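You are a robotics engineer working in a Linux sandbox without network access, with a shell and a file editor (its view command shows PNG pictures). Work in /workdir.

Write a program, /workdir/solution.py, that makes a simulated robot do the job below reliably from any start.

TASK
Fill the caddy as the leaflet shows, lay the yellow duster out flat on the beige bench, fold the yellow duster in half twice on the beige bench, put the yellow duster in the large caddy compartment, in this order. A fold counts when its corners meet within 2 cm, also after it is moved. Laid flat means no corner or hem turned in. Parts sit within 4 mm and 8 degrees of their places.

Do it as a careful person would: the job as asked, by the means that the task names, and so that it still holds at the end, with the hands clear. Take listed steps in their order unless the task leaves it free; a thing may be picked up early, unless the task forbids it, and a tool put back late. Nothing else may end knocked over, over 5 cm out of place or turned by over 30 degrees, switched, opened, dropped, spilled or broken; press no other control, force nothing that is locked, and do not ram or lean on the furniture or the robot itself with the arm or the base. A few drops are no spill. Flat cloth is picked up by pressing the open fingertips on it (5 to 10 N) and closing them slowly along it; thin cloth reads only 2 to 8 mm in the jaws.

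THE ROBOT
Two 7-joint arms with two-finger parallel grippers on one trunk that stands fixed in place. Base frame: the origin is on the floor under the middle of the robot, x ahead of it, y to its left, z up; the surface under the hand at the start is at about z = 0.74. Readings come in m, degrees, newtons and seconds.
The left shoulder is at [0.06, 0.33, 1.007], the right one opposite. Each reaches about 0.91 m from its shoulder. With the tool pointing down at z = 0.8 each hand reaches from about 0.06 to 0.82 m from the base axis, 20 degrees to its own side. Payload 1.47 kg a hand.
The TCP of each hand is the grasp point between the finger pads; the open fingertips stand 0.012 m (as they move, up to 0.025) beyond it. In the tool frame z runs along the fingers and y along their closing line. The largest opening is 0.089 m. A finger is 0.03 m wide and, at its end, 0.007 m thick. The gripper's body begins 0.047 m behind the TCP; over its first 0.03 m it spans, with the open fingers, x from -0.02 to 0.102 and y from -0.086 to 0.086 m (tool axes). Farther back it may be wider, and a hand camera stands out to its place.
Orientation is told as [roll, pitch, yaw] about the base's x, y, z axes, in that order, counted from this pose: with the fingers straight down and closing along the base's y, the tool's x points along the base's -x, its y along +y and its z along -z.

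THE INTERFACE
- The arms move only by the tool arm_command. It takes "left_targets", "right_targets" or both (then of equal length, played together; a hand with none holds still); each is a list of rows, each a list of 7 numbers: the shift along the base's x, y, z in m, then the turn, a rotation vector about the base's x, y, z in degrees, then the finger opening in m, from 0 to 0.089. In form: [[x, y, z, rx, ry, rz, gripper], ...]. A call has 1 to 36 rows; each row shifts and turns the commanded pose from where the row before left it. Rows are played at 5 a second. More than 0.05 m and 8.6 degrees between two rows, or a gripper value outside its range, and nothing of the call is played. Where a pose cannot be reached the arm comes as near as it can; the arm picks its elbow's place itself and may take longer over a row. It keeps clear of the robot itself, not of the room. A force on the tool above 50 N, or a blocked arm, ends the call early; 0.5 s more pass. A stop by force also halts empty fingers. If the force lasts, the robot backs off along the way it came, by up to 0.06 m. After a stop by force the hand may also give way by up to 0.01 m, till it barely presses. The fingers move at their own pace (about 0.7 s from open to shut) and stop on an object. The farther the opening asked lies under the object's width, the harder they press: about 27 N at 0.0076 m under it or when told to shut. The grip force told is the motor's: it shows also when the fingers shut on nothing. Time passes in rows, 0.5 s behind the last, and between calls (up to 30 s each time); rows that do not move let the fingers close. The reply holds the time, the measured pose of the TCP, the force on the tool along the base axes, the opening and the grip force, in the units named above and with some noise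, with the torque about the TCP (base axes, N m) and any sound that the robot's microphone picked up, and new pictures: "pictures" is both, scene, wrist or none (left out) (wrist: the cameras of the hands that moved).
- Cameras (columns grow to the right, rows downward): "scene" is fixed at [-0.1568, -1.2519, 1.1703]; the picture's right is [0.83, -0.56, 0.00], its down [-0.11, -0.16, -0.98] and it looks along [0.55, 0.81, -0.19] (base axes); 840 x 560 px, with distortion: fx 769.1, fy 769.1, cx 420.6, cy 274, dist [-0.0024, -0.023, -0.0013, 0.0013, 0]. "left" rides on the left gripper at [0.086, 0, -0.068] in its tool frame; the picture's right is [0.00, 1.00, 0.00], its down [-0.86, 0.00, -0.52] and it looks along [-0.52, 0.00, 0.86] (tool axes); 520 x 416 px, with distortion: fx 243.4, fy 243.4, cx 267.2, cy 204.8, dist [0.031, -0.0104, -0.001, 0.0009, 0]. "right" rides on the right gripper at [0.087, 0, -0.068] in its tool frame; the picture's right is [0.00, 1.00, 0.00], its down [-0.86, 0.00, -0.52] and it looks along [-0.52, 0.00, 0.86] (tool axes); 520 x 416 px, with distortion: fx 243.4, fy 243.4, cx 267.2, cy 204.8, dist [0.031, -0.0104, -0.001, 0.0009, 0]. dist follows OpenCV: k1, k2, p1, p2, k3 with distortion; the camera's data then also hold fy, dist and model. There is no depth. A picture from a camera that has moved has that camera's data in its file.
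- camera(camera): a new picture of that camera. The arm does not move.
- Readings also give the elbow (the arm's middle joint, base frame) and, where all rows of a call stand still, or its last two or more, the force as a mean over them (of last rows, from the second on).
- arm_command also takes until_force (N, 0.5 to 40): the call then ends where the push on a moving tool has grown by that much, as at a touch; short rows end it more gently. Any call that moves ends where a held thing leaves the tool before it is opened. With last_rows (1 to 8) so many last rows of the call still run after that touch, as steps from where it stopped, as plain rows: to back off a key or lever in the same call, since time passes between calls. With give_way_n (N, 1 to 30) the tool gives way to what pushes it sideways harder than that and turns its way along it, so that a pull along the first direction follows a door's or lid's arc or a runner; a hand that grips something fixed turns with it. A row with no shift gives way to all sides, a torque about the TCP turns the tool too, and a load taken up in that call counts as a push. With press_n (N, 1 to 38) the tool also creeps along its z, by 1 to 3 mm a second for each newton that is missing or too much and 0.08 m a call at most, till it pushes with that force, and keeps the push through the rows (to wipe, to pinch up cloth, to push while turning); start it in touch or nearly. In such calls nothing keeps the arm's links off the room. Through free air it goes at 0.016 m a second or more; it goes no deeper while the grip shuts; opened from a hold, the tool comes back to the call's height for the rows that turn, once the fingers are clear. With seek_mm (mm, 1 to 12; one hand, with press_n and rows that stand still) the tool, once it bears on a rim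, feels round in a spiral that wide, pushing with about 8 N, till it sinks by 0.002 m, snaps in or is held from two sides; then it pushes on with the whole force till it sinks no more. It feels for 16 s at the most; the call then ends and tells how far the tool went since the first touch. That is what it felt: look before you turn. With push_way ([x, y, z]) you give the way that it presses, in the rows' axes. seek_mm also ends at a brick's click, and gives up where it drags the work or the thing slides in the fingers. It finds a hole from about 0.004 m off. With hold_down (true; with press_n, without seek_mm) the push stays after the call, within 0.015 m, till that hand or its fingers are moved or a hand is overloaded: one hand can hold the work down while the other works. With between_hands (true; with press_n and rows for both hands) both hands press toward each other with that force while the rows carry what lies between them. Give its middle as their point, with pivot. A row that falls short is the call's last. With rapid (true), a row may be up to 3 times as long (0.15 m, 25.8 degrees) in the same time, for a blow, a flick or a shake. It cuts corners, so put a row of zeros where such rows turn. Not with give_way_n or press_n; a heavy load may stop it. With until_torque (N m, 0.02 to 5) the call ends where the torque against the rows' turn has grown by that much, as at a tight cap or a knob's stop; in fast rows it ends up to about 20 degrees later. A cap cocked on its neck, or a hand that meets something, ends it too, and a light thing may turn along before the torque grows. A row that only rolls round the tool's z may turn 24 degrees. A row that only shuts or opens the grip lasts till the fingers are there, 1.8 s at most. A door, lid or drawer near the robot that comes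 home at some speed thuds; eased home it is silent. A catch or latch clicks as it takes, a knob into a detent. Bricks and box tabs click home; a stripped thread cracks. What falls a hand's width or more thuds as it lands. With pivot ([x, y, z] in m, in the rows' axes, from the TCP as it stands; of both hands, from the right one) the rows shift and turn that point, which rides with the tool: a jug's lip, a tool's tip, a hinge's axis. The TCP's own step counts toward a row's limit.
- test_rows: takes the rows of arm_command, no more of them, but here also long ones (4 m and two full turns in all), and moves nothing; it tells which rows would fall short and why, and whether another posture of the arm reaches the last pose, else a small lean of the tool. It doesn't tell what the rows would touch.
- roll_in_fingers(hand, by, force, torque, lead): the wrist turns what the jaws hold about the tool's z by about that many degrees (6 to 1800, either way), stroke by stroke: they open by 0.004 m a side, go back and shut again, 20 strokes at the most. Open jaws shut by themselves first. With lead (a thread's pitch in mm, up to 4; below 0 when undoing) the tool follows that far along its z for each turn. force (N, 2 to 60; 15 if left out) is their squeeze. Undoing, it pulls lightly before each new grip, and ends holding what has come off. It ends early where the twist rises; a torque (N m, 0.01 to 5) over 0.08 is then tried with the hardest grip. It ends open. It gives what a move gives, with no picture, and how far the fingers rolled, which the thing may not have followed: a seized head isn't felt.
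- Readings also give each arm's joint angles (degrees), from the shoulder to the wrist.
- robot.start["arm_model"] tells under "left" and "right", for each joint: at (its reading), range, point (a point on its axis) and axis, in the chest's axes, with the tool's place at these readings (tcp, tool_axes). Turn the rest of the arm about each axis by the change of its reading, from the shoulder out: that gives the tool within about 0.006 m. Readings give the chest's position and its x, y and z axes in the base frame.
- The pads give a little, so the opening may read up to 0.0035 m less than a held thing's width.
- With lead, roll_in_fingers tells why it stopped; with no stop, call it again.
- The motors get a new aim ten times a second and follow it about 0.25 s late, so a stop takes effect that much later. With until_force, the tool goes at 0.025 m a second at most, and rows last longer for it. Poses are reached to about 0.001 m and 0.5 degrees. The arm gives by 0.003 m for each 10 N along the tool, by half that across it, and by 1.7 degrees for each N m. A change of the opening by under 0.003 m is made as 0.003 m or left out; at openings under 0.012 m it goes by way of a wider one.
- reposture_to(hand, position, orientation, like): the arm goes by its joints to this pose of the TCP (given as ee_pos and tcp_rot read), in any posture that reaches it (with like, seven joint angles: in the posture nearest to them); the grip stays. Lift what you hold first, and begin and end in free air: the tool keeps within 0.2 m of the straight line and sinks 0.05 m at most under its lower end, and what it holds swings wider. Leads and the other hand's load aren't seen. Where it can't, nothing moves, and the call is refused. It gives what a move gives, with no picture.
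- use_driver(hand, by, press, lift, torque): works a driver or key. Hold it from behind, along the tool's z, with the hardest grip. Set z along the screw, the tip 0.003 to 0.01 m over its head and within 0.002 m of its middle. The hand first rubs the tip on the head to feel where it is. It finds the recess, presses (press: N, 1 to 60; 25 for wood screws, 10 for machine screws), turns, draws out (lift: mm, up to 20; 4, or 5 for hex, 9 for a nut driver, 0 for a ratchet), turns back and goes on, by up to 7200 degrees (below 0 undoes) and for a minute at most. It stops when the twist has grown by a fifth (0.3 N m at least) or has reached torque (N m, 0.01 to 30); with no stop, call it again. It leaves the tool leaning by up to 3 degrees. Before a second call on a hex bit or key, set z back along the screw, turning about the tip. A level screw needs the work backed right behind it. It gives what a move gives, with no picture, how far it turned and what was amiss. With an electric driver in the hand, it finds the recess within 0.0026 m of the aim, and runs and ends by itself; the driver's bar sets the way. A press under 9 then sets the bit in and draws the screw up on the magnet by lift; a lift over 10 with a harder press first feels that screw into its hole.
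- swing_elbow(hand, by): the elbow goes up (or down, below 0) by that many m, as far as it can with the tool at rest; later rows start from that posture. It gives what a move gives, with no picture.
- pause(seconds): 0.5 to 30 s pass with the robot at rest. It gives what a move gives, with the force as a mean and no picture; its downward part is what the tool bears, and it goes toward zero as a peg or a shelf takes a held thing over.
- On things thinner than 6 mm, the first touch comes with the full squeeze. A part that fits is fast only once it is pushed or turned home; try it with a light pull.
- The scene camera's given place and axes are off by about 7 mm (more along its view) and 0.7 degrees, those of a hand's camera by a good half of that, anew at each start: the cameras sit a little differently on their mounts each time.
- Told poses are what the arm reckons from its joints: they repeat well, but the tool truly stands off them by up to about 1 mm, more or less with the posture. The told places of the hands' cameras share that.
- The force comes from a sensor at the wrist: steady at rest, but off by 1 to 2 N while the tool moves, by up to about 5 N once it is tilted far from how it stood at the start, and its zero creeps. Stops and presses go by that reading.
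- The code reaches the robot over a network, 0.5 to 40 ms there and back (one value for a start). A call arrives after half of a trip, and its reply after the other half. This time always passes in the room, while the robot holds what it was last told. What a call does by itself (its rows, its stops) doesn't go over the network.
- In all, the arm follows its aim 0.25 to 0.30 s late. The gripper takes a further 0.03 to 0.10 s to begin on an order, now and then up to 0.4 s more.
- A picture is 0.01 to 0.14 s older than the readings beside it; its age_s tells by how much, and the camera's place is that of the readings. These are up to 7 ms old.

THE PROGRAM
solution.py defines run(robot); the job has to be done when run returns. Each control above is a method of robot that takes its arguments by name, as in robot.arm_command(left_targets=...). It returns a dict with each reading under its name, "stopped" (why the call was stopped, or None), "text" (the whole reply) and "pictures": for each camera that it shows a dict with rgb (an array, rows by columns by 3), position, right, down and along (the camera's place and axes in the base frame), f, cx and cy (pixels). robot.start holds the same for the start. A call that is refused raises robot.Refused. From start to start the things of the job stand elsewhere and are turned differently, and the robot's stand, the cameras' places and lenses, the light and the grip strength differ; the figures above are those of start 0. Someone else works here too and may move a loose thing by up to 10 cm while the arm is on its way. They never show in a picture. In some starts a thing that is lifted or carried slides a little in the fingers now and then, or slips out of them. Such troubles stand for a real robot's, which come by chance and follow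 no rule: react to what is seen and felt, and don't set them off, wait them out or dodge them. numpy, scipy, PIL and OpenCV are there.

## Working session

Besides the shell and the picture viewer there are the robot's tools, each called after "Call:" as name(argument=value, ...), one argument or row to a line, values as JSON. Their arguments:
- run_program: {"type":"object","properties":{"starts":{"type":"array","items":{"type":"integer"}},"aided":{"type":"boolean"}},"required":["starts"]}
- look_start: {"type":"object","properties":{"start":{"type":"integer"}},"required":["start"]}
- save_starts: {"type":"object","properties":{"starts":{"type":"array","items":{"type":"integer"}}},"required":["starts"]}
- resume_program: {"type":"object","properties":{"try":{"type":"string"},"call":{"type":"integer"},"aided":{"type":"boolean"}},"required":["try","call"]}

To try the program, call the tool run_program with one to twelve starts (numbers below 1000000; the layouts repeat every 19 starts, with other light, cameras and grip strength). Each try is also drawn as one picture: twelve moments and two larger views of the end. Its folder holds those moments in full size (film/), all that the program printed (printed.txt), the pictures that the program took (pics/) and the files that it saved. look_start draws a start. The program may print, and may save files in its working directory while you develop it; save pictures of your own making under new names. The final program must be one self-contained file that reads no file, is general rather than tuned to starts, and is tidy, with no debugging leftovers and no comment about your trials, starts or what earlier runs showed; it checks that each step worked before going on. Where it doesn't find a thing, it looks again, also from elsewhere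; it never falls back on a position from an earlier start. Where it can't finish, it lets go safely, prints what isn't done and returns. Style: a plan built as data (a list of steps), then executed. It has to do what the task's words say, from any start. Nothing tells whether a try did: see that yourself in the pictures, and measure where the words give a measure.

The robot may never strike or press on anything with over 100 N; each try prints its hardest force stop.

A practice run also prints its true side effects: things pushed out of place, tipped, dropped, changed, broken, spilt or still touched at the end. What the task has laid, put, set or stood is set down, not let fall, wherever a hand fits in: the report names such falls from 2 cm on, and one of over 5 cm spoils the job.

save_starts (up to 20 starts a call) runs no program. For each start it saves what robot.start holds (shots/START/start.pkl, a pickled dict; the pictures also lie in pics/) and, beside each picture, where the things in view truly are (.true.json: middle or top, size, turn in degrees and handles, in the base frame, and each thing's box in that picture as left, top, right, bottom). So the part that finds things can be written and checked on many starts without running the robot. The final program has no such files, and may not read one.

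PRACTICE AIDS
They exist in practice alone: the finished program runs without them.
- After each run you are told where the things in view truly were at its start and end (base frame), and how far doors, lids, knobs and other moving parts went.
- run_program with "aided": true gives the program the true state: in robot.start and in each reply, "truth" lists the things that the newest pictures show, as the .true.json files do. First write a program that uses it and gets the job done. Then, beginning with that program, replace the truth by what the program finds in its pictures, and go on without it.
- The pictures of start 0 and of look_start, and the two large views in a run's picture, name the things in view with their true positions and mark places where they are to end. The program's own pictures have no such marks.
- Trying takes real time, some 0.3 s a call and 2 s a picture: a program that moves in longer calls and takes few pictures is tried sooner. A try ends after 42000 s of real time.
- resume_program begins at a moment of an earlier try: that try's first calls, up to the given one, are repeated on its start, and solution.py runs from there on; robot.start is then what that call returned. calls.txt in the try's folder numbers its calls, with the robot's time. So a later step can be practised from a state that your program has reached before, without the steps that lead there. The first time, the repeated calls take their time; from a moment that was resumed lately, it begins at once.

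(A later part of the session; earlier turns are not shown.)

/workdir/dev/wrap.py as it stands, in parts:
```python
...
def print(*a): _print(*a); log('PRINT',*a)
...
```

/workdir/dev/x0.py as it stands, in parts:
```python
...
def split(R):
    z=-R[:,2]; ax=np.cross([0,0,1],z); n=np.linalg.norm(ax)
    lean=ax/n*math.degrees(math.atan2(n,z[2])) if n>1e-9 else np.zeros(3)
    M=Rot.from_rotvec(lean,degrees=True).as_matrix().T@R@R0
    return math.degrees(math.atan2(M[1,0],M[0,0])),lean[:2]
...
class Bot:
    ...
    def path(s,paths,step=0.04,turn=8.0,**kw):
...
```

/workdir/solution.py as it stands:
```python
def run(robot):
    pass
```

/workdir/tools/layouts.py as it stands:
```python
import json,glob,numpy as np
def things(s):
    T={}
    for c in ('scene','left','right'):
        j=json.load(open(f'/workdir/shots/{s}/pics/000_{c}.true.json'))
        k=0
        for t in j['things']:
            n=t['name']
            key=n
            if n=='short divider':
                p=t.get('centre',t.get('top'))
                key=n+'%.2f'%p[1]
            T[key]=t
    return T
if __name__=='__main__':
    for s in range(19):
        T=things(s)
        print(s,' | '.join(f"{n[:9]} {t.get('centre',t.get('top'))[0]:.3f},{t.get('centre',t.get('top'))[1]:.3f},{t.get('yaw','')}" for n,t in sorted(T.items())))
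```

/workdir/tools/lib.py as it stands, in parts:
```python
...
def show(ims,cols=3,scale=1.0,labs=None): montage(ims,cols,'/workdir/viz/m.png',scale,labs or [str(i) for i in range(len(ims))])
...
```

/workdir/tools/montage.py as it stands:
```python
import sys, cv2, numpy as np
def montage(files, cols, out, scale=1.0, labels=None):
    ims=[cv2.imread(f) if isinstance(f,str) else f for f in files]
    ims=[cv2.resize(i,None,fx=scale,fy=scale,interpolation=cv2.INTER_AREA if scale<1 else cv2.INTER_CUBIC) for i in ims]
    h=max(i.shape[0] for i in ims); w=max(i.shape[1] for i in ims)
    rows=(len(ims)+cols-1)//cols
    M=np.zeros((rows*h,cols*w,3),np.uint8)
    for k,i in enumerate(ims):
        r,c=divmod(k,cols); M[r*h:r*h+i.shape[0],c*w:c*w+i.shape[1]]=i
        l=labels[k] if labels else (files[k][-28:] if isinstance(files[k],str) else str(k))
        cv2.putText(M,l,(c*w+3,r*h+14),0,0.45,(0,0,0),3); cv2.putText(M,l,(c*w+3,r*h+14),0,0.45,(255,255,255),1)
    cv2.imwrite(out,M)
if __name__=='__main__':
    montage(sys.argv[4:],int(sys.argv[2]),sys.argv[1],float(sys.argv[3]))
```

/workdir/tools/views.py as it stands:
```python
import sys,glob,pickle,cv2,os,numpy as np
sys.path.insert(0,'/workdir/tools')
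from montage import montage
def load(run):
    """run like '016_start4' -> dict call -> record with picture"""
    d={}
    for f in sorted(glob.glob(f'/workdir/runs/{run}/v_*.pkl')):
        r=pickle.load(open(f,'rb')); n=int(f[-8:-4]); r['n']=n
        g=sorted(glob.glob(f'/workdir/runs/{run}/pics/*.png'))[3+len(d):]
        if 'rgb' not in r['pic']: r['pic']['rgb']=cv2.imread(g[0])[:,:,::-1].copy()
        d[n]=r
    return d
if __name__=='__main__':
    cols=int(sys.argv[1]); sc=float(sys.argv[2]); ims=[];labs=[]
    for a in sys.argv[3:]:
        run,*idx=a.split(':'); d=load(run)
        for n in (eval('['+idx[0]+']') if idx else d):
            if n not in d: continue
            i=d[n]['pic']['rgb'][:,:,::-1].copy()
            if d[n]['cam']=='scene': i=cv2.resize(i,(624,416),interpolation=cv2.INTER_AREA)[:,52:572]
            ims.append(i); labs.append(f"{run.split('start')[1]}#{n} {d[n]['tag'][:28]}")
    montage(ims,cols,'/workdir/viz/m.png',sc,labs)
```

Call:
resume_program(
  try="105_start582",
  call=355,
)

```text
start 582: the program ran to its end; ended at 548 s after 0 calls; force stops 0; side effects: none; picture: runs/108_start582/film.png
truly, at the start (base frame, m): caddy middle [0.67, 0.36, 0.765], turned -90.0 degrees; long divider middle [0.494, 0.36, 0.765], turned -90.0 degrees; short divider middle [0.529, 0.426, 0.765], turned -90.0 degrees; short divider middle [0.529, 0.294, 0.765], turned -90.0 degrees; glass spray bottle middle [0.592, 0.572, 0.816], turned -27.0 degrees; cream cleaner bottle middle [0.42, 0.539, 0.811], turned -168.0 degrees; pink sponge middle [0.424, 0.184, 0.77], turned -71.0 degrees; yellow duster middle [0.63, -0.079, 0.755], its own corners [[0.724, -0.023, 0.741], [0.755, -0.11, 0.741], [0.509,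 -0.161, 0.741], [0.584, 0.029, 0.741]], 39% lying open; beige bench top [0.68, -0.33, 0.74], turned -90.0 degrees; large caddy compartment top [0.67, 0.414, 0.743], turned -90.0 degrees; leaflet middle [0.884, 0.36, 0.873], turned -90.0 degrees
truly, at the end (base frame, m): caddy middle [0.671, 0.36, 0.765], turned -90.0 degrees; long divider middle [0.671, 0.314, 0.766], turned -180.0 degrees; short divider middle [0.637, 0.258, 0.766], turned 90.0 degrees; short divider middle [0.706, 0.259, 0.766], turned -90.0 degrees; glass spray bottle middle [0.74, 0.259, 0.82], turned -92.0 degrees; cream cleaner bottle middle [0.671, 0.261, 0.815], turned -92.0 degrees; pink sponge middle [0.604, 0.26, 0.774], turned -90.0 degrees; yellow duster middle [0.558, -0.06, 0.742], its own corners [[0.486, 0.093, 0.741], [0.485, -0.208, 0.742], [0.486, -0.212, 0.741], [0.53, 0.053, 0.741]], 52% lying open; beige bench top [0.68, -0.33, 0.74], turned -90.0 degrees
```

Call:
resume_program(
  try="105_start582",
  call=331,
)

```text
start 582: the program ran to its end; ended at 491 s after 0 calls; force stops 0; side effects: none; picture: runs/109_start582/film.png
truly, at the start (base frame, m): caddy middle [0.67, 0.36, 0.765], turned -90.0 degrees; long divider middle [0.494, 0.36, 0.765], turned -90.0 degrees; short divider middle [0.529, 0.426, 0.765], turned -90.0 degrees; short divider middle [0.529, 0.294, 0.765], turned -90.0 degrees; glass spray bottle middle [0.592, 0.572, 0.816], turned -27.0 degrees; cream cleaner bottle middle [0.42, 0.539, 0.811], turned -168.0 degrees; pink sponge middle [0.424, 0.184, 0.77], turned -71.0 degrees; yellow duster middle [0.63, -0.079, 0.755], its own corners [[0.724, -0.023, 0.741], [0.755, -0.11, 0.741], [0.509, -0.161,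 0.741], [0.584, 0.029, 0.741]], 39% lying open; beige bench top [0.68, -0.33, 0.74], turned -90.0 degrees; large caddy compartment top [0.67, 0.414, 0.743], turned -90.0 degrees; leaflet middle [0.884, 0.36, 0.873], turned -90.0 degrees
truly, at the end (base frame, m): caddy middle [0.671, 0.36, 0.765], turned -90.0 degrees; long divider middle [0.671, 0.314, 0.766], turned -180.0 degrees; short divider middle [0.637, 0.258, 0.766], turned 90.0 degrees; short divider middle [0.706, 0.259, 0.766], turned -90.0 degrees; glass spray bottle middle [0.74, 0.259, 0.82], turned -92.0 degrees; cream cleaner bottle middle [0.671, 0.261, 0.815], turned -92.0 degrees; pink sponge middle [0.604, 0.26, 0.774], turned -90.0 degrees; yellow duster middle [0.593, -0.056, 0.741], its own corners [[0.477, 0.126, 0.741], [0.413, -0.171, 0.741], [0.709, -0.235, 0.741], [0.775, 0.054, 0.743]], 100% lying open; beige bench top [0.68, -0.33, 0.74], turned -90.0 degrees; large caddy compartment top [0.671, 0.414, 0.743], turned -90.0 degrees
```

```bash
cd /workdir && cat > /tmp/v.py <<'E'
import sys; sys.path.insert(0,'/workdir/tools')
from lib import *
d='/workdir/runs/105_start582'
calls=[int(l.split()[0]) for l in open(d+'/calls.txt') if l.split()[-1]=='camera']
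fs=sorted(f for f in glob.glob(d+'/pics/*.png') if not f.split('/')[-1].startswith('000'))
print(len(calls),len(fs)); M=dict(zip(calls,fs))
ns=[322,325,328,331,346,349,352,355,358,369,375,378]
show([cv2.imread(M[n]) for n in ns],4,0.9,[str(n) for n in ns])
E
python /tmp/v.py
```

```text
97 97
```

View /workdir/viz/m.png

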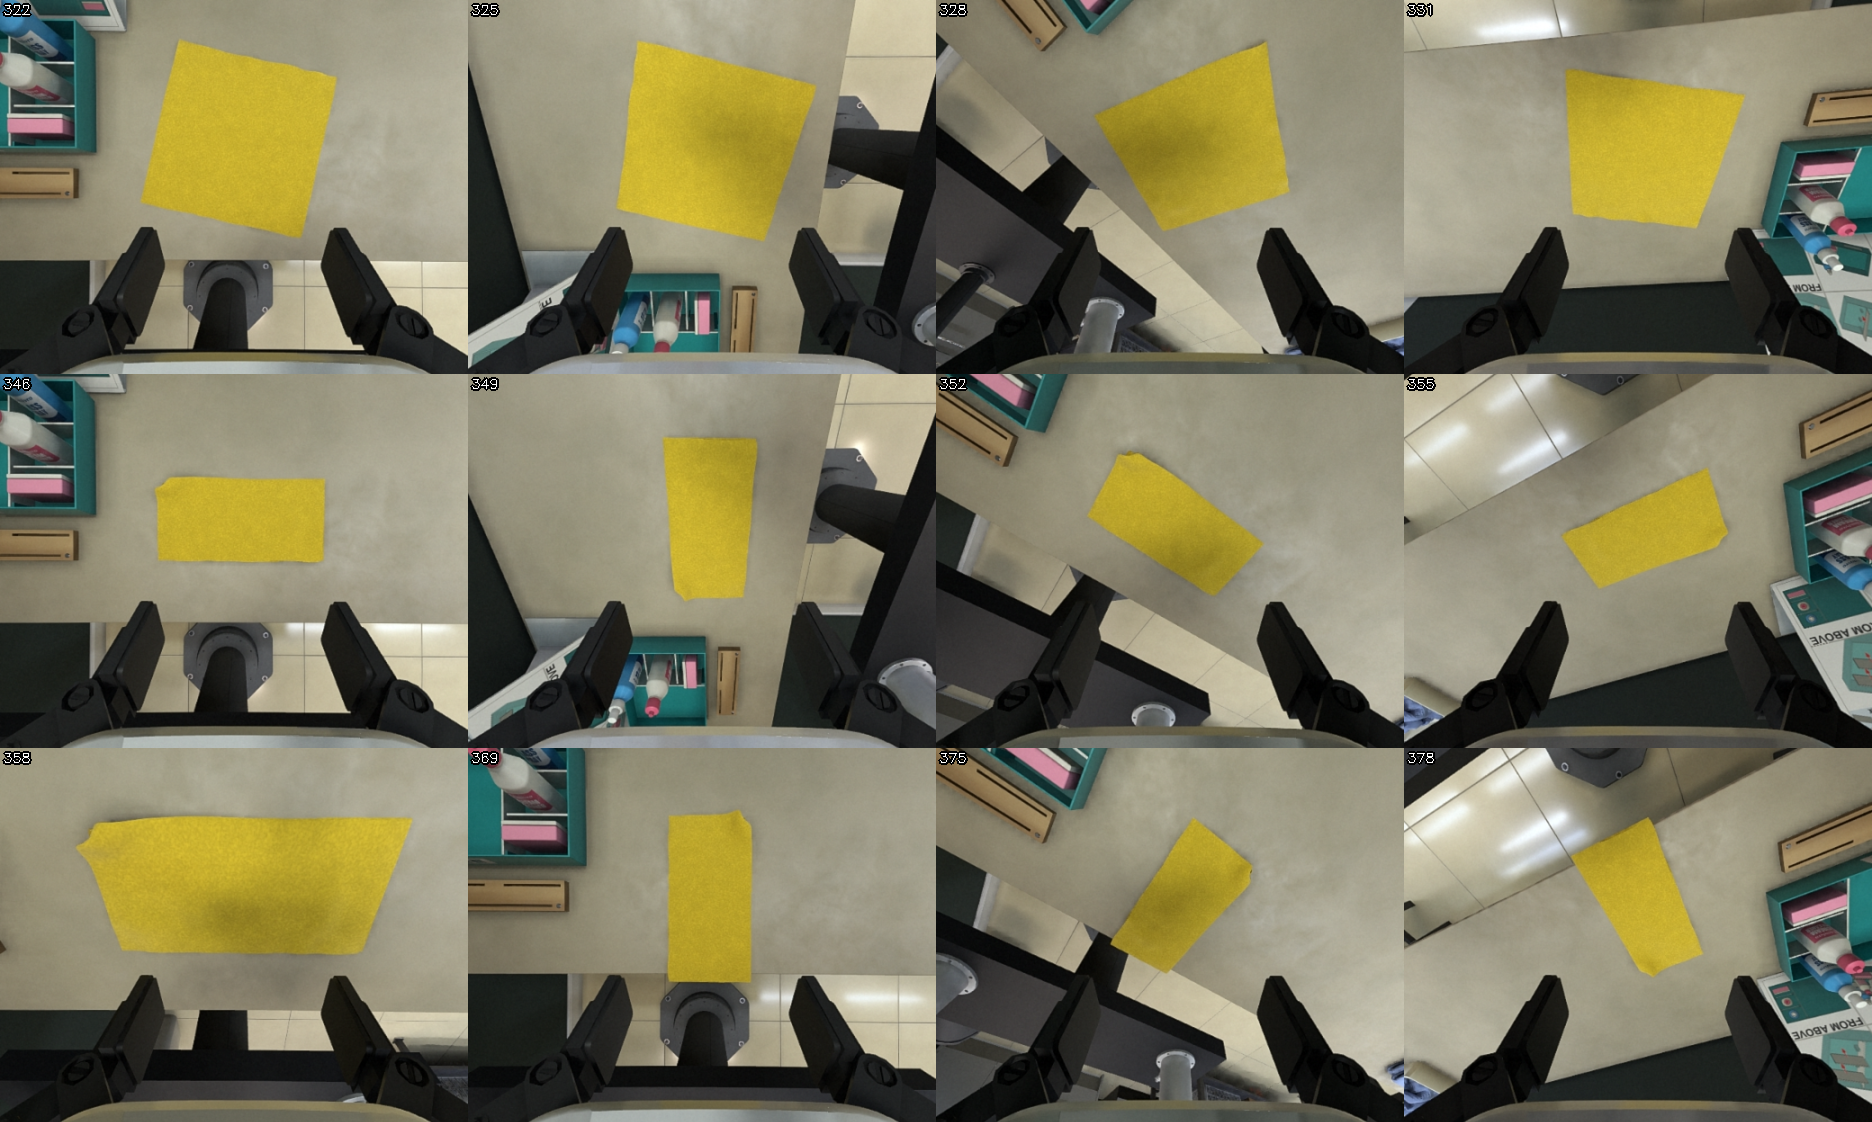

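```bash
cd /workdir && cp solution_105.py solution.py && ls src && wc -l src/*.py && cat tools/final.sh tools/b.sh
```

```text
00_head.py
10_hands.py
20_view.py
30_things.py
35_fallen.py
40_grips.py
45_rescue.py
50_scene.py
60_caddy.py
70_sheet.py
80_duster.py
90_plan.py
   190 src/00_head.py
   272 src/10_hands.py
    91 src/20_view.py
   215 src/30_things.py
   119 src/35_fallen.py
   110 src/40_grips.py
   218 src/45_rescue.py
   242 src/50_scene.py
   379 src/60_caddy.py
   190 src/70_sheet.py
   503 src/80_duster.py
    50 src/90_plan.py
  2579 total
#!/bin/bash
cd /workdir; cat src/*.py | grep -v '#DEV' > solution.py; python -m py_compile solution.py && rm -rf __pycache__; wc -l solution.py
#!/bin/bash
# b.sh [experiment file] : development build
cd /workdir; cat src/*.py $@ dev/arm.py dev/wrap.py > solution.py; python -m py_compile solution.py && rm -rf __pycache__
```

```bash
cd /workdir && cat src/80_duster.py
```

```text
# ---------------------------------------------------------------- handling the duster

HEM_PINCH, FOLD_PINCH = 0.04, 0.05
HANGING = 0.273
FULL_SIDE, HALF_SIDE = (0.292, 0.32), (0.132, 0.164)
OVERHANG, TURNING_ROOM = 0.025, 0.04
FOLD_HOLD, STOW_HOLD = Pose(0, 0.016, 0), Pose(0, 0.03, 0)
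COMPARTMENT = Pose(0, 0.054, 0)

# Ways to lay hanging cloth, as (x, height): first from the bench's edge, then from where the hands end.
LAY_OPEN = ((0.08, 0.298), (-0.03, 0.29), (-0.03, 0.2), (0.1, 0.17)), ((-0.09, 0.08), (0.0, 0.005))
LAY_HALVED = ((0.06, 0.16), (-0.025, 0.155), (-0.025, 0.1), (0.06, 0.085)), ((-0.06, 0.055), (0.0, 0.005))
BRUSH_HEM = (), ((0.0, 0.006), (0.07, 0.006), (0.06, 0.06))


def swing(start, end, count=6):
    """Stages from one to the other, rising first; a pair of hands turns about its middle."""
    stages, middles = [], [np.mean([pinch.point for pinch in ends.values()], 0) for ends in (start, end)]
    for share in np.linspace(0, 1, count + 1)[1:]:
        late = share ** 1.5
        middle = middles[0] + (middles[1] - middles[0]) * vec(late, late, share ** 0.7)
        stages.append({})
        for hand in start:
            before, after = start[hand].point - middles[0], end[hand].point - middles[1]
            arm = heading(bearing(before) + late * wrap(bearing(after) - bearing(before)))
            stages[-1][hand] = Pinch(middle + arm * (norm(before) + late * (norm(after) - norm(before))),
                                     start[hand].yaw + late * (end[hand].yaw - start[hand].yaw))
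    return stages


def standby(pinches):
    """The stage from which the hands go down to the pinches: high above them and well apart."""
    middle = np.mean([pinch.point for pinch in pinches.values()], 0)
    return {hand: pinch.moved(level(pinch.point - middle) * max(0.12 - norm(pinch.point - middle), 0) + UP * 0.19)
            for hand, pinch in pinches.items()}


def edgewise(side, x, height, tilt, opening=0.0):
    """The left hand's aim with the nearer pad's front edge at x of the side's frame and the fingers tilted along x."""
    ahead = heading(side.yaw)
    lean = turn(-left_of(ahead) * tilt)
    axes = lean @ tool(side.yaw + 90)
    middle = side.world((x, 0, BENCH + height)) + lean @ ahead * max(opening, 0.004) / 2
    return Aim(middle - axes[:, 2] * tip_length(opening), axes, opening)


def scooping(side, over):
    """Aims that bring one finger under a side that overhangs the bench so far, and those that shut the other on it."""
    way = [(-0.012, 0.09, 30), (-0.008, 0.003, 30), (0.011, -0.028, 30), (over - 0.006, -0.012, 33),
           (over - 0.004, 0.004, 38), (over + 0.002, 0.009, 40)]
    return ([edgewise(side, *stage, OPEN) for stage in way],
            [edgewise(side, over + 0.002, 0.01, 40, opening)
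             for opening in (0.07, 0.055, 0.04, 0.028, 0.016, 0.006, 0, 0, 0)])


class Folder:
    """Spreads, folds and stows the duster."""

    def __init__(self, hands, scene):
        self.hands = hands
        self.scene = scene
        self.centre = self.sheet = None
        self.rounds = 0

    def see(self):
        """Finds the duster's outline, from above and from three sides."""
        hands, spot = self.hands, self.work_spot()
        hands.rise_and_open(LEFT)
        hands.park(RIGHT)
        places = [spot, spot - vec(0, 0.25, 0), at(self.scene.caddy.then(COMPARTMENT).centre, BENCH), spot]
        for centre in places if self.centre is None else [self.centre, *places]:
            for _ in range(2):
                views = [hands.look_from(LEFT, *self.viewpoint(centre, 180, 0))]
                sheet = Sheet(views, centre)
                if sheet.area < 0.004:
                    break
                centre = at(sheet.centre, BENCH)
                views += [hands.look_from(LEFT, *self.viewpoint(centre, yaw, 32)) for yaw in (90, 215, 335)]
                sheet = Sheet(views, centre)
                if sheet.area >= 0.004 and sheet.whole:
                    log('SEE',round(sheet.area/0.09,3),round(sheet.stray,4),np.round(sheet.sides*1000),'curl',round(max(map(sheet.curled,DIAGONALS))*1e3),'blunt',round(max(map(sheet.blunt,DIAGONALS))*1000,1),'ruf',round(sheet.ruffled()*1e6),tcloth()); log('CURL',[round(sheet.curled(d)*1e3) for d in DIAGONALS],tcurl())  #DEV
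                    self.sheet, self.centre = sheet, centre
                    return sheet
        raise Trouble("the duster was not found")

    def viewpoint(self, target, yaw, slant):
        """The reachable pose nearest to one that looks at the target along that heading and slant."""
        options = []
        for change, less, nearer in product((0, 20, -20), (0, 8, 16, 24), (0, 0.05, 0.1, 0.15, 0.25)):
            eye = target + 0.4 * UP - heading(yaw + change) * (0.4 * math.tan(math.radians(slant - less)) - 0.06)
            axes = tool(yaw + change, min(max(CAMERA_TILT - slant + less, 0), 40))
            place = eye - axes @ CAMERA_IN_TOOL + nearer * level(SHOULDER[LEFT] - eye)
            options.append((abs(change) / 40 + less / 8 + nearer / 0.04, place, axes))
        for _, place, axes in sorted(options, key=lambda option: option[0]):
            if self.hands.posture(LEFT, place, axes) is not None:
                return place, axes
        raise Trouble("the duster lies out of sight")

    def fingertips(self, hand, pinch, opening=0.0, most=32):
        """The aim that puts the fingertips there, leaning no more than reach needs; or None."""
        out = at(pinch.point - SHOULDER[hand], 0.0)
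        for lean in range(0, most + 1, 4):
            axes = leaning(pinch.yaw, left_of(level(out)) * lean * (1 if norm(out) < 0.3 else -1))
            place = pinch.point - axes[:, 2] * tip_length(opening) + UP * abs(axes[2, 1]) * (opening / 2 + 0.004)
            if self.hands.posture(hand, place, axes, opening) is not None:
                return Aim(place, axes)
        return None

    def aims(self, stages, opening=0.0, most=32):
        """Each hand's aims through the stages; None if any of them is out of reach or too near to something."""
        paths, obstacles = {hand: [] for hand in stages[0]}, self.scene.obstacles()
        body = np.concatenate([box(*block) for block in gripper_blocks(opening)])
        for stage in stages:
            for hand, pinch in stage.items():
                aim = self.fingertips(hand, pinch, opening, most)
                if aim is None or gripper_gaps(aim.place, aim.axes, opening, obstacles).min() < 0.008:
                    return None
                paths[hand].append(aim)
            for one, other in permutations([path[-1] for path in paths.values()], 2):
                if gripper_gaps(one.place, one.axes, opening, body @ other.axes.T + other.place).min() < 0.004:
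                    return None
        return paths

    def laying(self, end, way):
        """The stages of a way that draws hanging cloth over the bench's edge, which combs it straight, to its end."""
        edge = self.scene.edge - next(iter(end.values())).point[0]
        return [{hand: pinch.moved(vec(start + x, 0, height)) for hand, pinch in end.items()}
                for start, curve in zip((edge, 0.0), way) for x, height in curve]

    def can_pinch(self, pinches, opening):
        return self.aims([pinches], opening, 0) and self.aims([standby(pinches)])

    def pinch(self, pinches, opening):
        """Takes the duster at those places; tells whether each hand holds it."""
        hands = self.hands
        low = {hand: Aim(pinch.point + UP * (0.0045 + tip_length(opening)), tool(pinch.yaw))
               for hand, pinch in pinches.items()}
        for hand, (high,) in self.aims([standby(pinches)]).items():
            hands.rise(hand)
            hands.travel(hand, high.place, high.axes)
        if not self.unmoved(LEFT if LEFT in pinches else RIGHT):
            return False
        down = {hand: [Aim(aim.place + UP * 0.07, aim.axes, opening), aim] for hand, aim in low.items()}
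        if hands.move(down, step=0.03):
            hands.move({hand: [Aim()] * 6 + [Aim(opening=0.0)] * 3 for hand in pinches}, press_n=7)
        log('PINCH',[hands.width(h) for h in pinches],[np.round((hands.place(h)-low[h].place)*1000,1) for h in pinches])  #DEV
        if not self.holds(pinches):
            self.release(pinches, opening)
        return self.holds(pinches)

    def unmoved(self, hand):
        """Whether the duster lies as last seen. The right camera, whose mount is not learnt, gets more leeway."""
        return self.sheet.still_in(self.hands.look(hand), 9 if hand == LEFT else 18)

    def holds(self, hands):
        return all(0.0012 < self.hands.width(hand) < 0.018 and self.hands.aim[hand].opening == 0 for hand in hands)

    def release(self, hands, opening):
        self.hands.move({hand: [Aim(opening=opening)] * 3 + [Aim(self.hands.aim[hand].place + UP * 0.06)]
                         for hand in hands}, step=0.03)

    def set_down(self):
        """Lays the duster on the work spot if a hand still holds it, and frees both hands."""
        hands, spot = self.hands, self.work_spot()
        holder = next((hand for hand in HANDS if self.holds([hand])), None)
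        log('SETDOWN',holder,tcloth())  #DEV
        for hand in HANDS:
            if hand != holder:
                hands.grip([hand], HEM_PINCH)
                hands.park(hand)
        if holder:
            yaw = hands.arm[holder].outward(spot) + 180
            high, *down = (self.fingertips(holder, Pinch(spot + vec(x, 0, height), yaw))
                           for x, height in ((-0.1, 0.36), (-0.1, 0.26), (0.06, 0.02)))
            hands.rise(holder, high.place[2])
            hands.travel(holder, high.place, high.axes)
            hands.go(holder, *down, step=0.025)
            self.release([holder], 0.06)
            self.centre = spot

    def fetch(self, attempt):
        """Takes the duster with one hand from wherever it lies and sets it down on the work spot."""
        for point, hand, yaw in product(self.sheet.innermost()[:150], HANDS, np.arange(0, 360, 45) + 100 * attempt):
            pinches = {hand: Pinch(at(point, BENCH + 0.006), yaw)}
            if self.can_pinch(pinches, FOLD_PINCH):
                log('FETCH',pinches)  #DEV
                self.hands.park(RIGHT if hand == LEFT else LEFT)
                self.pinch(pinches, FOLD_PINCH)
                return self.set_down()
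        raise Trouble("the duster cannot be reached")

    def stretch(self):
        """Moves the hands apart until the cloth between them is taut; tells how far apart they are then."""
        hands = self.hands
        left, right = (hands.aim[hand].place for hand in HANDS)
        way = level(left - right)
        more = way * (0.36 - norm(left - right)) / 2
        hands.move({LEFT: [Aim(left + more)], RIGHT: [Aim(right - more)]}, step=0.002, until_force=2.5)
        hands.move({hand: [Aim(hands.aim[hand].place - side * 0.002 * way)] for hand, side in zip(HANDS, (1, -1))})
        log('STRETCH',round(norm(hands.place(LEFT) - hands.place(RIGHT)),4))  #DEV
        return norm(hands.aim[LEFT].place - hands.aim[RIGHT].place)

    def spreading(self, spot, yaws, apart, way=LAY_OPEN):
        """The stages of a way that leaves the duster on the spot, held by its far hem with the hands so far apart."""
        return self.laying({hand: Pinch(spot + vec(HANGING - SIDE / 2, side * apart / 2, 0), yaws[hand])
                            for hand, side in zip(HANDS, (1, -1))}, way)

    def work_spot(self):
        """The middle of a free square of bench on which both hands can spread the duster."""
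        obstacles, yaws = self.scene.obstacles(), {LEFT: -90, RIGHT: 90}
        for back, aside in sorted(product((0, 0.04, 0.08), np.arange(0, 0.3, 0.02)), key=sum):
            spot = vec(max(self.scene.edge + 0.19, 0.5) + back, -aside, BENCH)
            if (np.abs(obstacles - spot)[:, :2].max(1).min() > SIDE / 2 + 0.04
                    and self.aims(self.spreading(spot, yaws, SIDE))
                    and self.aims(self.spreading(spot, yaws, SIDE, BRUSH_HEM), 0.06)):
                return spot
        raise Trouble("there is no room to spread the duster")

    def ways_to_open(self, spot, inward):
        """Yields pinches on the outline, best first, with the hands' yaws once aloft and their aims on the way up."""
        for ends in self.sheet.pairs(inward)[:400]:
            for pair, flips in product((ends, ends[::-1]), product((0, 180), repeat=2)):
                axis, apart = bearing(pair[0].point - pair[1].point), norm(pair[0].point - pair[1].point)
                pinches = {hand: Pinch(one.point, one.yaw + flip) for hand, one, flip in zip(HANDS, pair, flips)}
                yaws = {hand: pinches[hand].yaw + wrap(90 - axis) + wrap(axis + facing - one.yaw)
                        for hand, one, facing in zip(HANDS, pair, (180, 0))}
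                if abs(wrap(90 - axis)) < 110 and self.can_pinch(pinches, HEM_PINCH):
                    lift = self.aims(swing(pinches, self.spreading(spot, yaws, apart)[0]))
                    if lift and all(self.aims(self.spreading(spot, yaws, span)) for span in (apart, SIDE)):
                        log('PAIR',inward,round(apart,3),round(axis),flips,tnear(pair[0].point),tnear(pair[1].point))  #DEV
                        yield pinches, yaws, lift

    def open_out(self, attempt):
        """Takes the duster by two places near its outline, stretches it in the air and lays it down again.

        Where it lies double, every other pinch is set farther in, so as to take the upper layer alone."""
        hands, share = self.hands, self.sheet.area / SIDE ** 2
        doubled = share < 0.7 and attempt % 2 == 0 and (attempt > 0 or self.rounds > 1)
        inward = 0.034 if doubled else 0.016 + 0.002 * (attempt % 3)
        spot = self.work_spot() - AHEAD * 0.05 * (share < 0.3)
        pinches, yaws, lift = next(self.ways_to_open(spot, inward), (None,) * 3)
        if pinches is None:
            return self.fetch(attempt)
        if not self.pinch(pinches, HEM_PINCH):
            return None
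        self.centre = spot
        if hands.move(lift) and self.holds(HANDS):
            apart = self.stretch()
            lay, brush = (self.aims(self.spreading(spot, yaws, apart, way), opening)
                          for way, opening in ((LAY_OPEN, 0.0), (BRUSH_HEM, 0.06)))
            if lay and hands.move({hand: lay[hand][1:] for hand in HANDS}, step=0.02):
                hands.grip(HANDS, 0.06)
                return hands.move(brush, step=0.012) if brush else self.release(HANDS, 0.06)
        return self.set_down()

    def lies_flat(self, leeway):
        """Whether the duster is a smooth, full square. The corner that will end on top must lie the flattest."""
        sheet, side = self.sheet, (SIDE - 0.0045 * leeway, FULL_SIDE[1])
        return (sheet.measures(side, side, 0.008 * leeway) and sheet.curled(FAR_RIGHT) < 0.008 * leeway
                and all(sheet.blunt(way) < 0.009 * leeway and sheet.curled(way) < 0.015 * leeway for way in DIAGONALS)
                and sheet.ruffled() < 100e-6 * leeway)

    def spread(self):
        """Lays the duster out flat on the work spot."""
        self.rounds += 1
        if self.rounds > 1:
            self.set_down()
        for attempt in range(24):
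            sheet = self.see()
            if self.lies_flat(np.clip(0.8 + 0.05 * attempt, 1, 1.5)) and norm(sheet.centre - self.work_spot()) < 0.06:
                return
            self.open_out(attempt)
        raise Trouble("the duster does not lie flat")

    def ways_to_halve(self):
        """Yields pinches at both ends of the duster's middle line, and the hands' aims from there on."""
        side, width = self.sheet.side_facing(heading(90))
        places, y = [side.world((x, 0, BENCH)) for x in (0.019, width - 0.019)], self.work_spot()[1]
        for most, ahead, flips in product((0, 8, 16, 24), (0, 0.04, 0.08, 0.12), product((0, 180), repeat=2)):
            middle = vec(self.scene.edge + 0.245 + ahead, y, BENCH)
            pinches, end = {}, {}
            for hand, place, sign, flip in zip(HANDS, places, (1, -1), flips):
                yaw = flip - 90 * sign
                pinches[hand] = Pinch(place, yaw + wrap(side.yaw + 90))
                end[hand] = Pinch(middle + vec(0, sign * (width / 2 - 0.019), 0), yaw)
            lay = self.laying(end, LAY_HALVED)
            paths = self.can_pinch(pinches, FOLD_PINCH) and self.aims(swing(pinches, lay[0], 4) + lay[1:], 0.0, most)
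            if paths:
                log('HALVE',most,ahead,flips,pinches,end)  #DEV
                yield pinches, paths, middle - vec(SIDE / 4, 0, 0)

    def check_fold(self, length, *corners):
        """Raises unless the duster is a clean rectangle that long, sharp and smooth at its loose corners."""
        sheet = self.sheet
        if not (sheet.measures(length, HALF_SIDE, 0.015)
                and all(sheet.blunt(way) < 0.009 and sheet.ruffled(way, 0.07) < 200e-6 for way in corners)):
            raise Trouble("the duster's corners do not meet")

    def halve(self):
        """Lifts the flat duster by its middle line, so that the halves hang together, and lays it down."""
        pinches, paths, centre = next(self.ways_to_halve(), (None,) * 3)
        if pinches is None or not self.pinch(pinches, FOLD_PINCH):
            raise Trouble("the duster could not be taken by its middle")
        if not (self.hands.move(paths, step=0.017) and self.holds(HANDS)):
            raise Trouble("the duster was lost while it was folded")
        self.release(HANDS, 0.02)
        self.centre = centre
        self.see()
        peek(self.hands,'halved')  #DEV
        self.check_fold(FULL_SIDE, NEAR_LEFT, NEAR_RIGHT)

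    def reaches(self, aims, hand=LEFT):
        return all(self.hands.posture(hand, aim.place, aim.axes, aim.opening) is not None for aim in aims)

    def carrying(self, side, way, most):
        """Aims for a held side along a way of (x, height, tilt), tilted so much more at most for reach; or None."""
        options = [[edgewise(side, x, height, tilt + more) for more in range(0, most, 3)] for x, height, tilt in way]
        aims = [next((aim for aim in tilted if self.reaches([aim])), None) for tilted in options]
        return aims if all(aims) else None

    def turning_over(self, side, over, length):
        """Aims that carry a held side over in a low arc, in which the cloth's own curve keeps its corners up."""
        end = length - over - 0.01
        way = [(over + 0.01, 0.028, 28), (over + 0.03, 0.048, 12), (over + 0.06, 0.06, 0), (end - 0.11, 0.055, 0),
               (end - 0.03, 0.04, 0), (end - 0.008, 0.027, 0), (end, 0.014, 0)]
        return self.carrying(side.then(Pose(0, 0, 0.6)), way, 25)

    def hover(self, hand, aim):
        """Brings the open hand to the aim; tells whether the duster still lies as seen."""
        hands = self.hands
        if hand == RIGHT:
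            hands.park(LEFT)
        hands.rise(hand, aim.place[2])
        hands.travel(hand, aim.place, aim.axes)
        hands.grip([hand], OPEN, 2)
        return self.unmoved(hand)

    def way_to_slide(self, start, goal):
        """The hand that drags the duster from one pose to another, the left if it can, its aim above, and its path."""
        twist, options = wrap(goal.yaw - start.yaw), []
        turned = goal.centre + vec(TURNING_ROOM * abs(twist) / 90, 0, 0)
        way = [(start.centre + share * (turned - start.centre), share) for share in np.linspace(0, 1, 7)]
        for hand, yaw in product(HANDS, (90, -90, 0, 180)):
            path = [Aim(at(place, BENCH + 0.004 + tip_length(OPEN)), tool(start.yaw + yaw + share * twist), OPEN)
                    for place, share in way + [(goal.centre, 1.0)]]
            above = replace(path[0], place=path[0].place + UP * 0.14)
            if self.reaches([above, *path], hand):
                postures = [self.hands.posture(hand, aim.place, aim.axes) for aim in path]
                if np.abs(np.diff(postures, axis=0)).max() < 90:
                    options.append((hand == RIGHT, np.abs(postures)[:, 6].max() + 50 * (yaw % 180 == 0),
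                                    hand, above, path))
        if not options:
            raise Trouble("the duster cannot be reached to slide it")
        return min(options, key=lambda option: option[:2])[2:]

    def slide(self, start, goal):
        """Presses the open fingertips on the duster at one pose and drags it to another; tells whether it did."""
        hands, (hand, above, path) = self.hands, self.way_to_slide(start, goal)
        log('SLIDE',hand,start,goal,yaw_and_lean(above.axes)[0])  #DEV
        if not self.hover(hand, above):
            return False
        hands.go(hand, Aim(path[0].place + UP * 0.005), step=0.03)
        for _ in range(4):
            hands.move({hand: [Aim()] * 8}, press_n=3)
            if hands.force(hand)[2] > 2:
                break
        for aim in path:
            aim.place[2] = hands.aim[hand].place[2]
        hands.go(hand, *path[1:], step=0.008, spin=5, press_n=3)
        hands.shift(hand, UP * 0.08)
        self.centre = at(goal.centre, BENCH)
        return True

    def bring_to_edge(self, way, y, length):
        """Slides the duster, that long, until its side that faces that way overhangs the bench; gives that side."""
        for _ in range(6):
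            side, span = self.sheet.side_facing(way)
            log('SIDE',side,round(span,4),round(self.scene.edge-side.x,4))  #DEV
            if span < length - 0.008:
                side = side.then(Pose(span - length, 0, 0))
            elif abs(self.scene.edge - side.x - OVERHANG) < 0.004 and abs(side.yaw) < 3 and abs(side.y - y) < 0.02:
                return side
            middle, area = Pose(length / 2, 0, 0), self.sheet.area
            if self.slide(side.then(middle), Pose(self.scene.edge - OVERHANG, y, 0).then(middle)):
                way = heading(180)
            if abs(self.see().area / area - 1) > 0.15:
                break
        raise Trouble("the duster did not slide to the bench's edge")

    def station(self, length, hold):
        """The y at which the duster, that long, can be turned, taken at the bench's edge and carried over."""
        obstacles = cKDTree(self.scene.obstacles()[:, :2])
        for y in np.arange(0.02, -0.2, -0.02):
            side = Pose(self.scene.edge - OVERHANG, y, 0)
            held, middles = side.then(hold), side.world(box(length / 2 + vec(0, TURNING_ROOM), [0], [0]))
            if (obstacles.query(middles[:, :2])[0].min() > math.hypot(length, SIDE / 2) / 2 + 0.02
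                    and self.reaches(scooping(held, OVERHANG)[0]) and self.turning_over(held, OVERHANG, length)):
                return y
        raise Trouble("the bench's edge cannot be reached")

    def take_side(self, way, hold, least):
        """Grips the side that faces that way through all its layers, at least that thick, so far off its middle.

        Gives the pose of the place held, its overhang and the duster's length from there."""
        hands, (_, length) = self.hands, self.sheet.side_facing(way)
        y = self.station(length, hold)
        for _ in range(3):
            side = self.bring_to_edge(way, y, length)
            peek(self.hands,'edge')  #DEV
            way, held, over = heading(180), side.then(hold), self.scene.edge - side.x
            scoop, shut = scooping(held, over)
            if self.hover(LEFT, scoop[0]):
                hands.go(LEFT, *scoop[1:3], step=0.02)
                if norm(hands.place(LEFT) - scoop[2].place) < 0.008 and hands.go(LEFT, *scoop[3:], *shut, step=0.008):
                    log('TAKE',hands.width(LEFT),hands.squeeze(LEFT))  #DEV
                    if least < hands.width(LEFT) < least + 0.004:
                        return held, over, length
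                    hands.go(LEFT, *shut[4::-1], scoop[-1])
                hands.shift(LEFT, vec(-0.03, 0, 0.06), step=0.01)
            self.see()
        raise Trouble("the duster's side could not be gripped")

    def let_fall_flat(self):
        """Opens a little and draws the fingers up, so that the side held upright falls flat."""
        self.hands.grip([LEFT], 0.021)
        self.hands.shift(LEFT, UP * 0.05, step=0.01)

    def gape(self, way):
        """How high the upper layers stand at the corner that way, by two low looks across the duster."""
        over, views = at(self.sheet.corner(way), BENCH + 0.06), []
        paths = self.aims([{LEFT: Pinch(over - way * back, bearing(way))} for back in (0.115, 0.026)], OPEN)
        for aim in paths[LEFT] if paths else ():
            self.hands.come_down_to(LEFT, aim.place, aim.axes)
            views.append(self.hands.look(LEFT))
        log('GAPE',len(views),round(self.sheet.curled(way, views)*1000,1),tcloth())  #DEV
        return self.sheet.curled(way, views)

    def quarter(self):
        """Takes one end of the once folded duster and lays it on the other."""
        held, over, length = self.take_side(heading(270), FOLD_HOLD, 0.0022)
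        aims = self.turning_over(held, over, length)
        if not (aims and self.hands.go(LEFT, *aims, step=0.015) and self.holds([LEFT])):
            raise Trouble("the duster was lost while it was folded")
        self.let_fall_flat()
        self.centre = held.world((0.75 * length, 0, BENCH))
        self.see()
        log('QUARTER',held.sees(self.sheet.side_facing(heading(180))[0]),round(length,4)); peek(self.hands,'quartered')  #DEV
        self.check_fold(HALF_SIDE, FAR_LEFT)
        if self.gape(FAR_LEFT) > 0.017 + 0.001 * self.rounds:
            raise Trouble("the duster's upper corners stand up")

    def stowing(self, over, length):
        """Aims that lower the hanging duster at the compartment's far wall and lay it toward the near one."""
        side, hang = self.scene.caddy.then(COMPARTMENT).then(Pose(-length / 2, STOW_HOLD.y, 0)), length - over
        way = [(0.0, hang + 0.185), (length - 0.04, hang + 0.075), (length - 0.02, hang + 0.04),
               (length + 0.018, hang + 0.014)]
        way += [(length + 0.008 - (hang + 0.002) * math.sin(angle), 0.021 + (hang - 0.021) * math.cos(angle))
                for angle in np.radians((8, 25, 45, 65, 90))]
        aims = self.carrying(side, [(x, height, 10) for x, height in way], 45)
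        if aims is None:
            raise Trouble("the large compartment cannot be reached")
        return aims

    def sight_caddy(self):
        """Finds the caddy anew, past the duster that hangs from the hand."""
        self.hands.wait([LEFT], 1)
        view = self.hands.look(LEFT)
        hidden = ndimage.maximum_filter(yellowness(view, self.scene.bench(0.015)), 7) > 0.35
        if not self.scene.find_caddy([view.without(pixels=hidden)]):
            self.set_down()
            self.scene.look_for_caddy()
            raise Trouble("the caddy is not where it was")

    def stow(self):
        """Takes the folded duster by its four loose hems and lays it in the large compartment."""
        hands = self.hands
        held, over, length = self.take_side(heading(90), STOW_HOLD, 0.0036)
        lift = [edgewise(held, over + x, height, tilt)
                for x, height, tilt in ((0.01, 0.05, 35), (0.05, 0.12, 20), (0.09, 0.3, 10))]
        above = self.stowing(over, length)[0]
        if not (hands.go(LEFT, *lift, step=0.025) and hands.travel(LEFT, above.place, above.axes)):
            raise Trouble("the duster was lost on its way to the caddy")
        self.sight_caddy()
        log('CADDY',self.scene.caddy,tpose('caddy'),hands.width(LEFT))  #DEV
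        aims = self.stowing(over, length)
        if not (self.holds([LEFT]) and hands.go(LEFT, *aims[1:3], step=0.02) and hands.go(LEFT, *aims[3:], step=0.012)):
            raise Trouble("the duster could not be lowered into the caddy")
        self.let_fall_flat()
        self.check_stowed()

    def check_stowed(self):
        """Raises unless the duster lies on the large compartment's floor, with its corners still together."""
        hands, scene = self.hands, self.scene
        self.centre = at(scene.caddy.then(COMPARTMENT).centre, BENCH)
        views = [hands.look_from(LEFT, *self.viewpoint(self.centre, yaw, 8)) for yaw in (180, 90, 250)]
        scene.find_caddy(views)
        sheet = self.sheet = Sheet(scene.uncovered(views), self.centre, CADDY_FLOOR + 0.006)
        peek(hands,'stowed'); log('STOWED',round(sheet.area/0.09,3),round(sheet.stray,4),np.round(sheet.sides*1000),'ruf',round(sheet.ruffled()*1e6),np.round(scene.caddy.then(COMPARTMENT).local(sheet.corners)[:,:2]*1000).tolist(),tcloth())  #DEV
        if sheet.area < 0.004 or np.abs(scene.caddy.then(COMPARTMENT).local(sheet.corners)[:, :2]).max() > 0.105:
            raise Trouble("the duster is not in the large compartment")
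        self.check_fold(HALF_SIDE, NEAR_LEFT)
```

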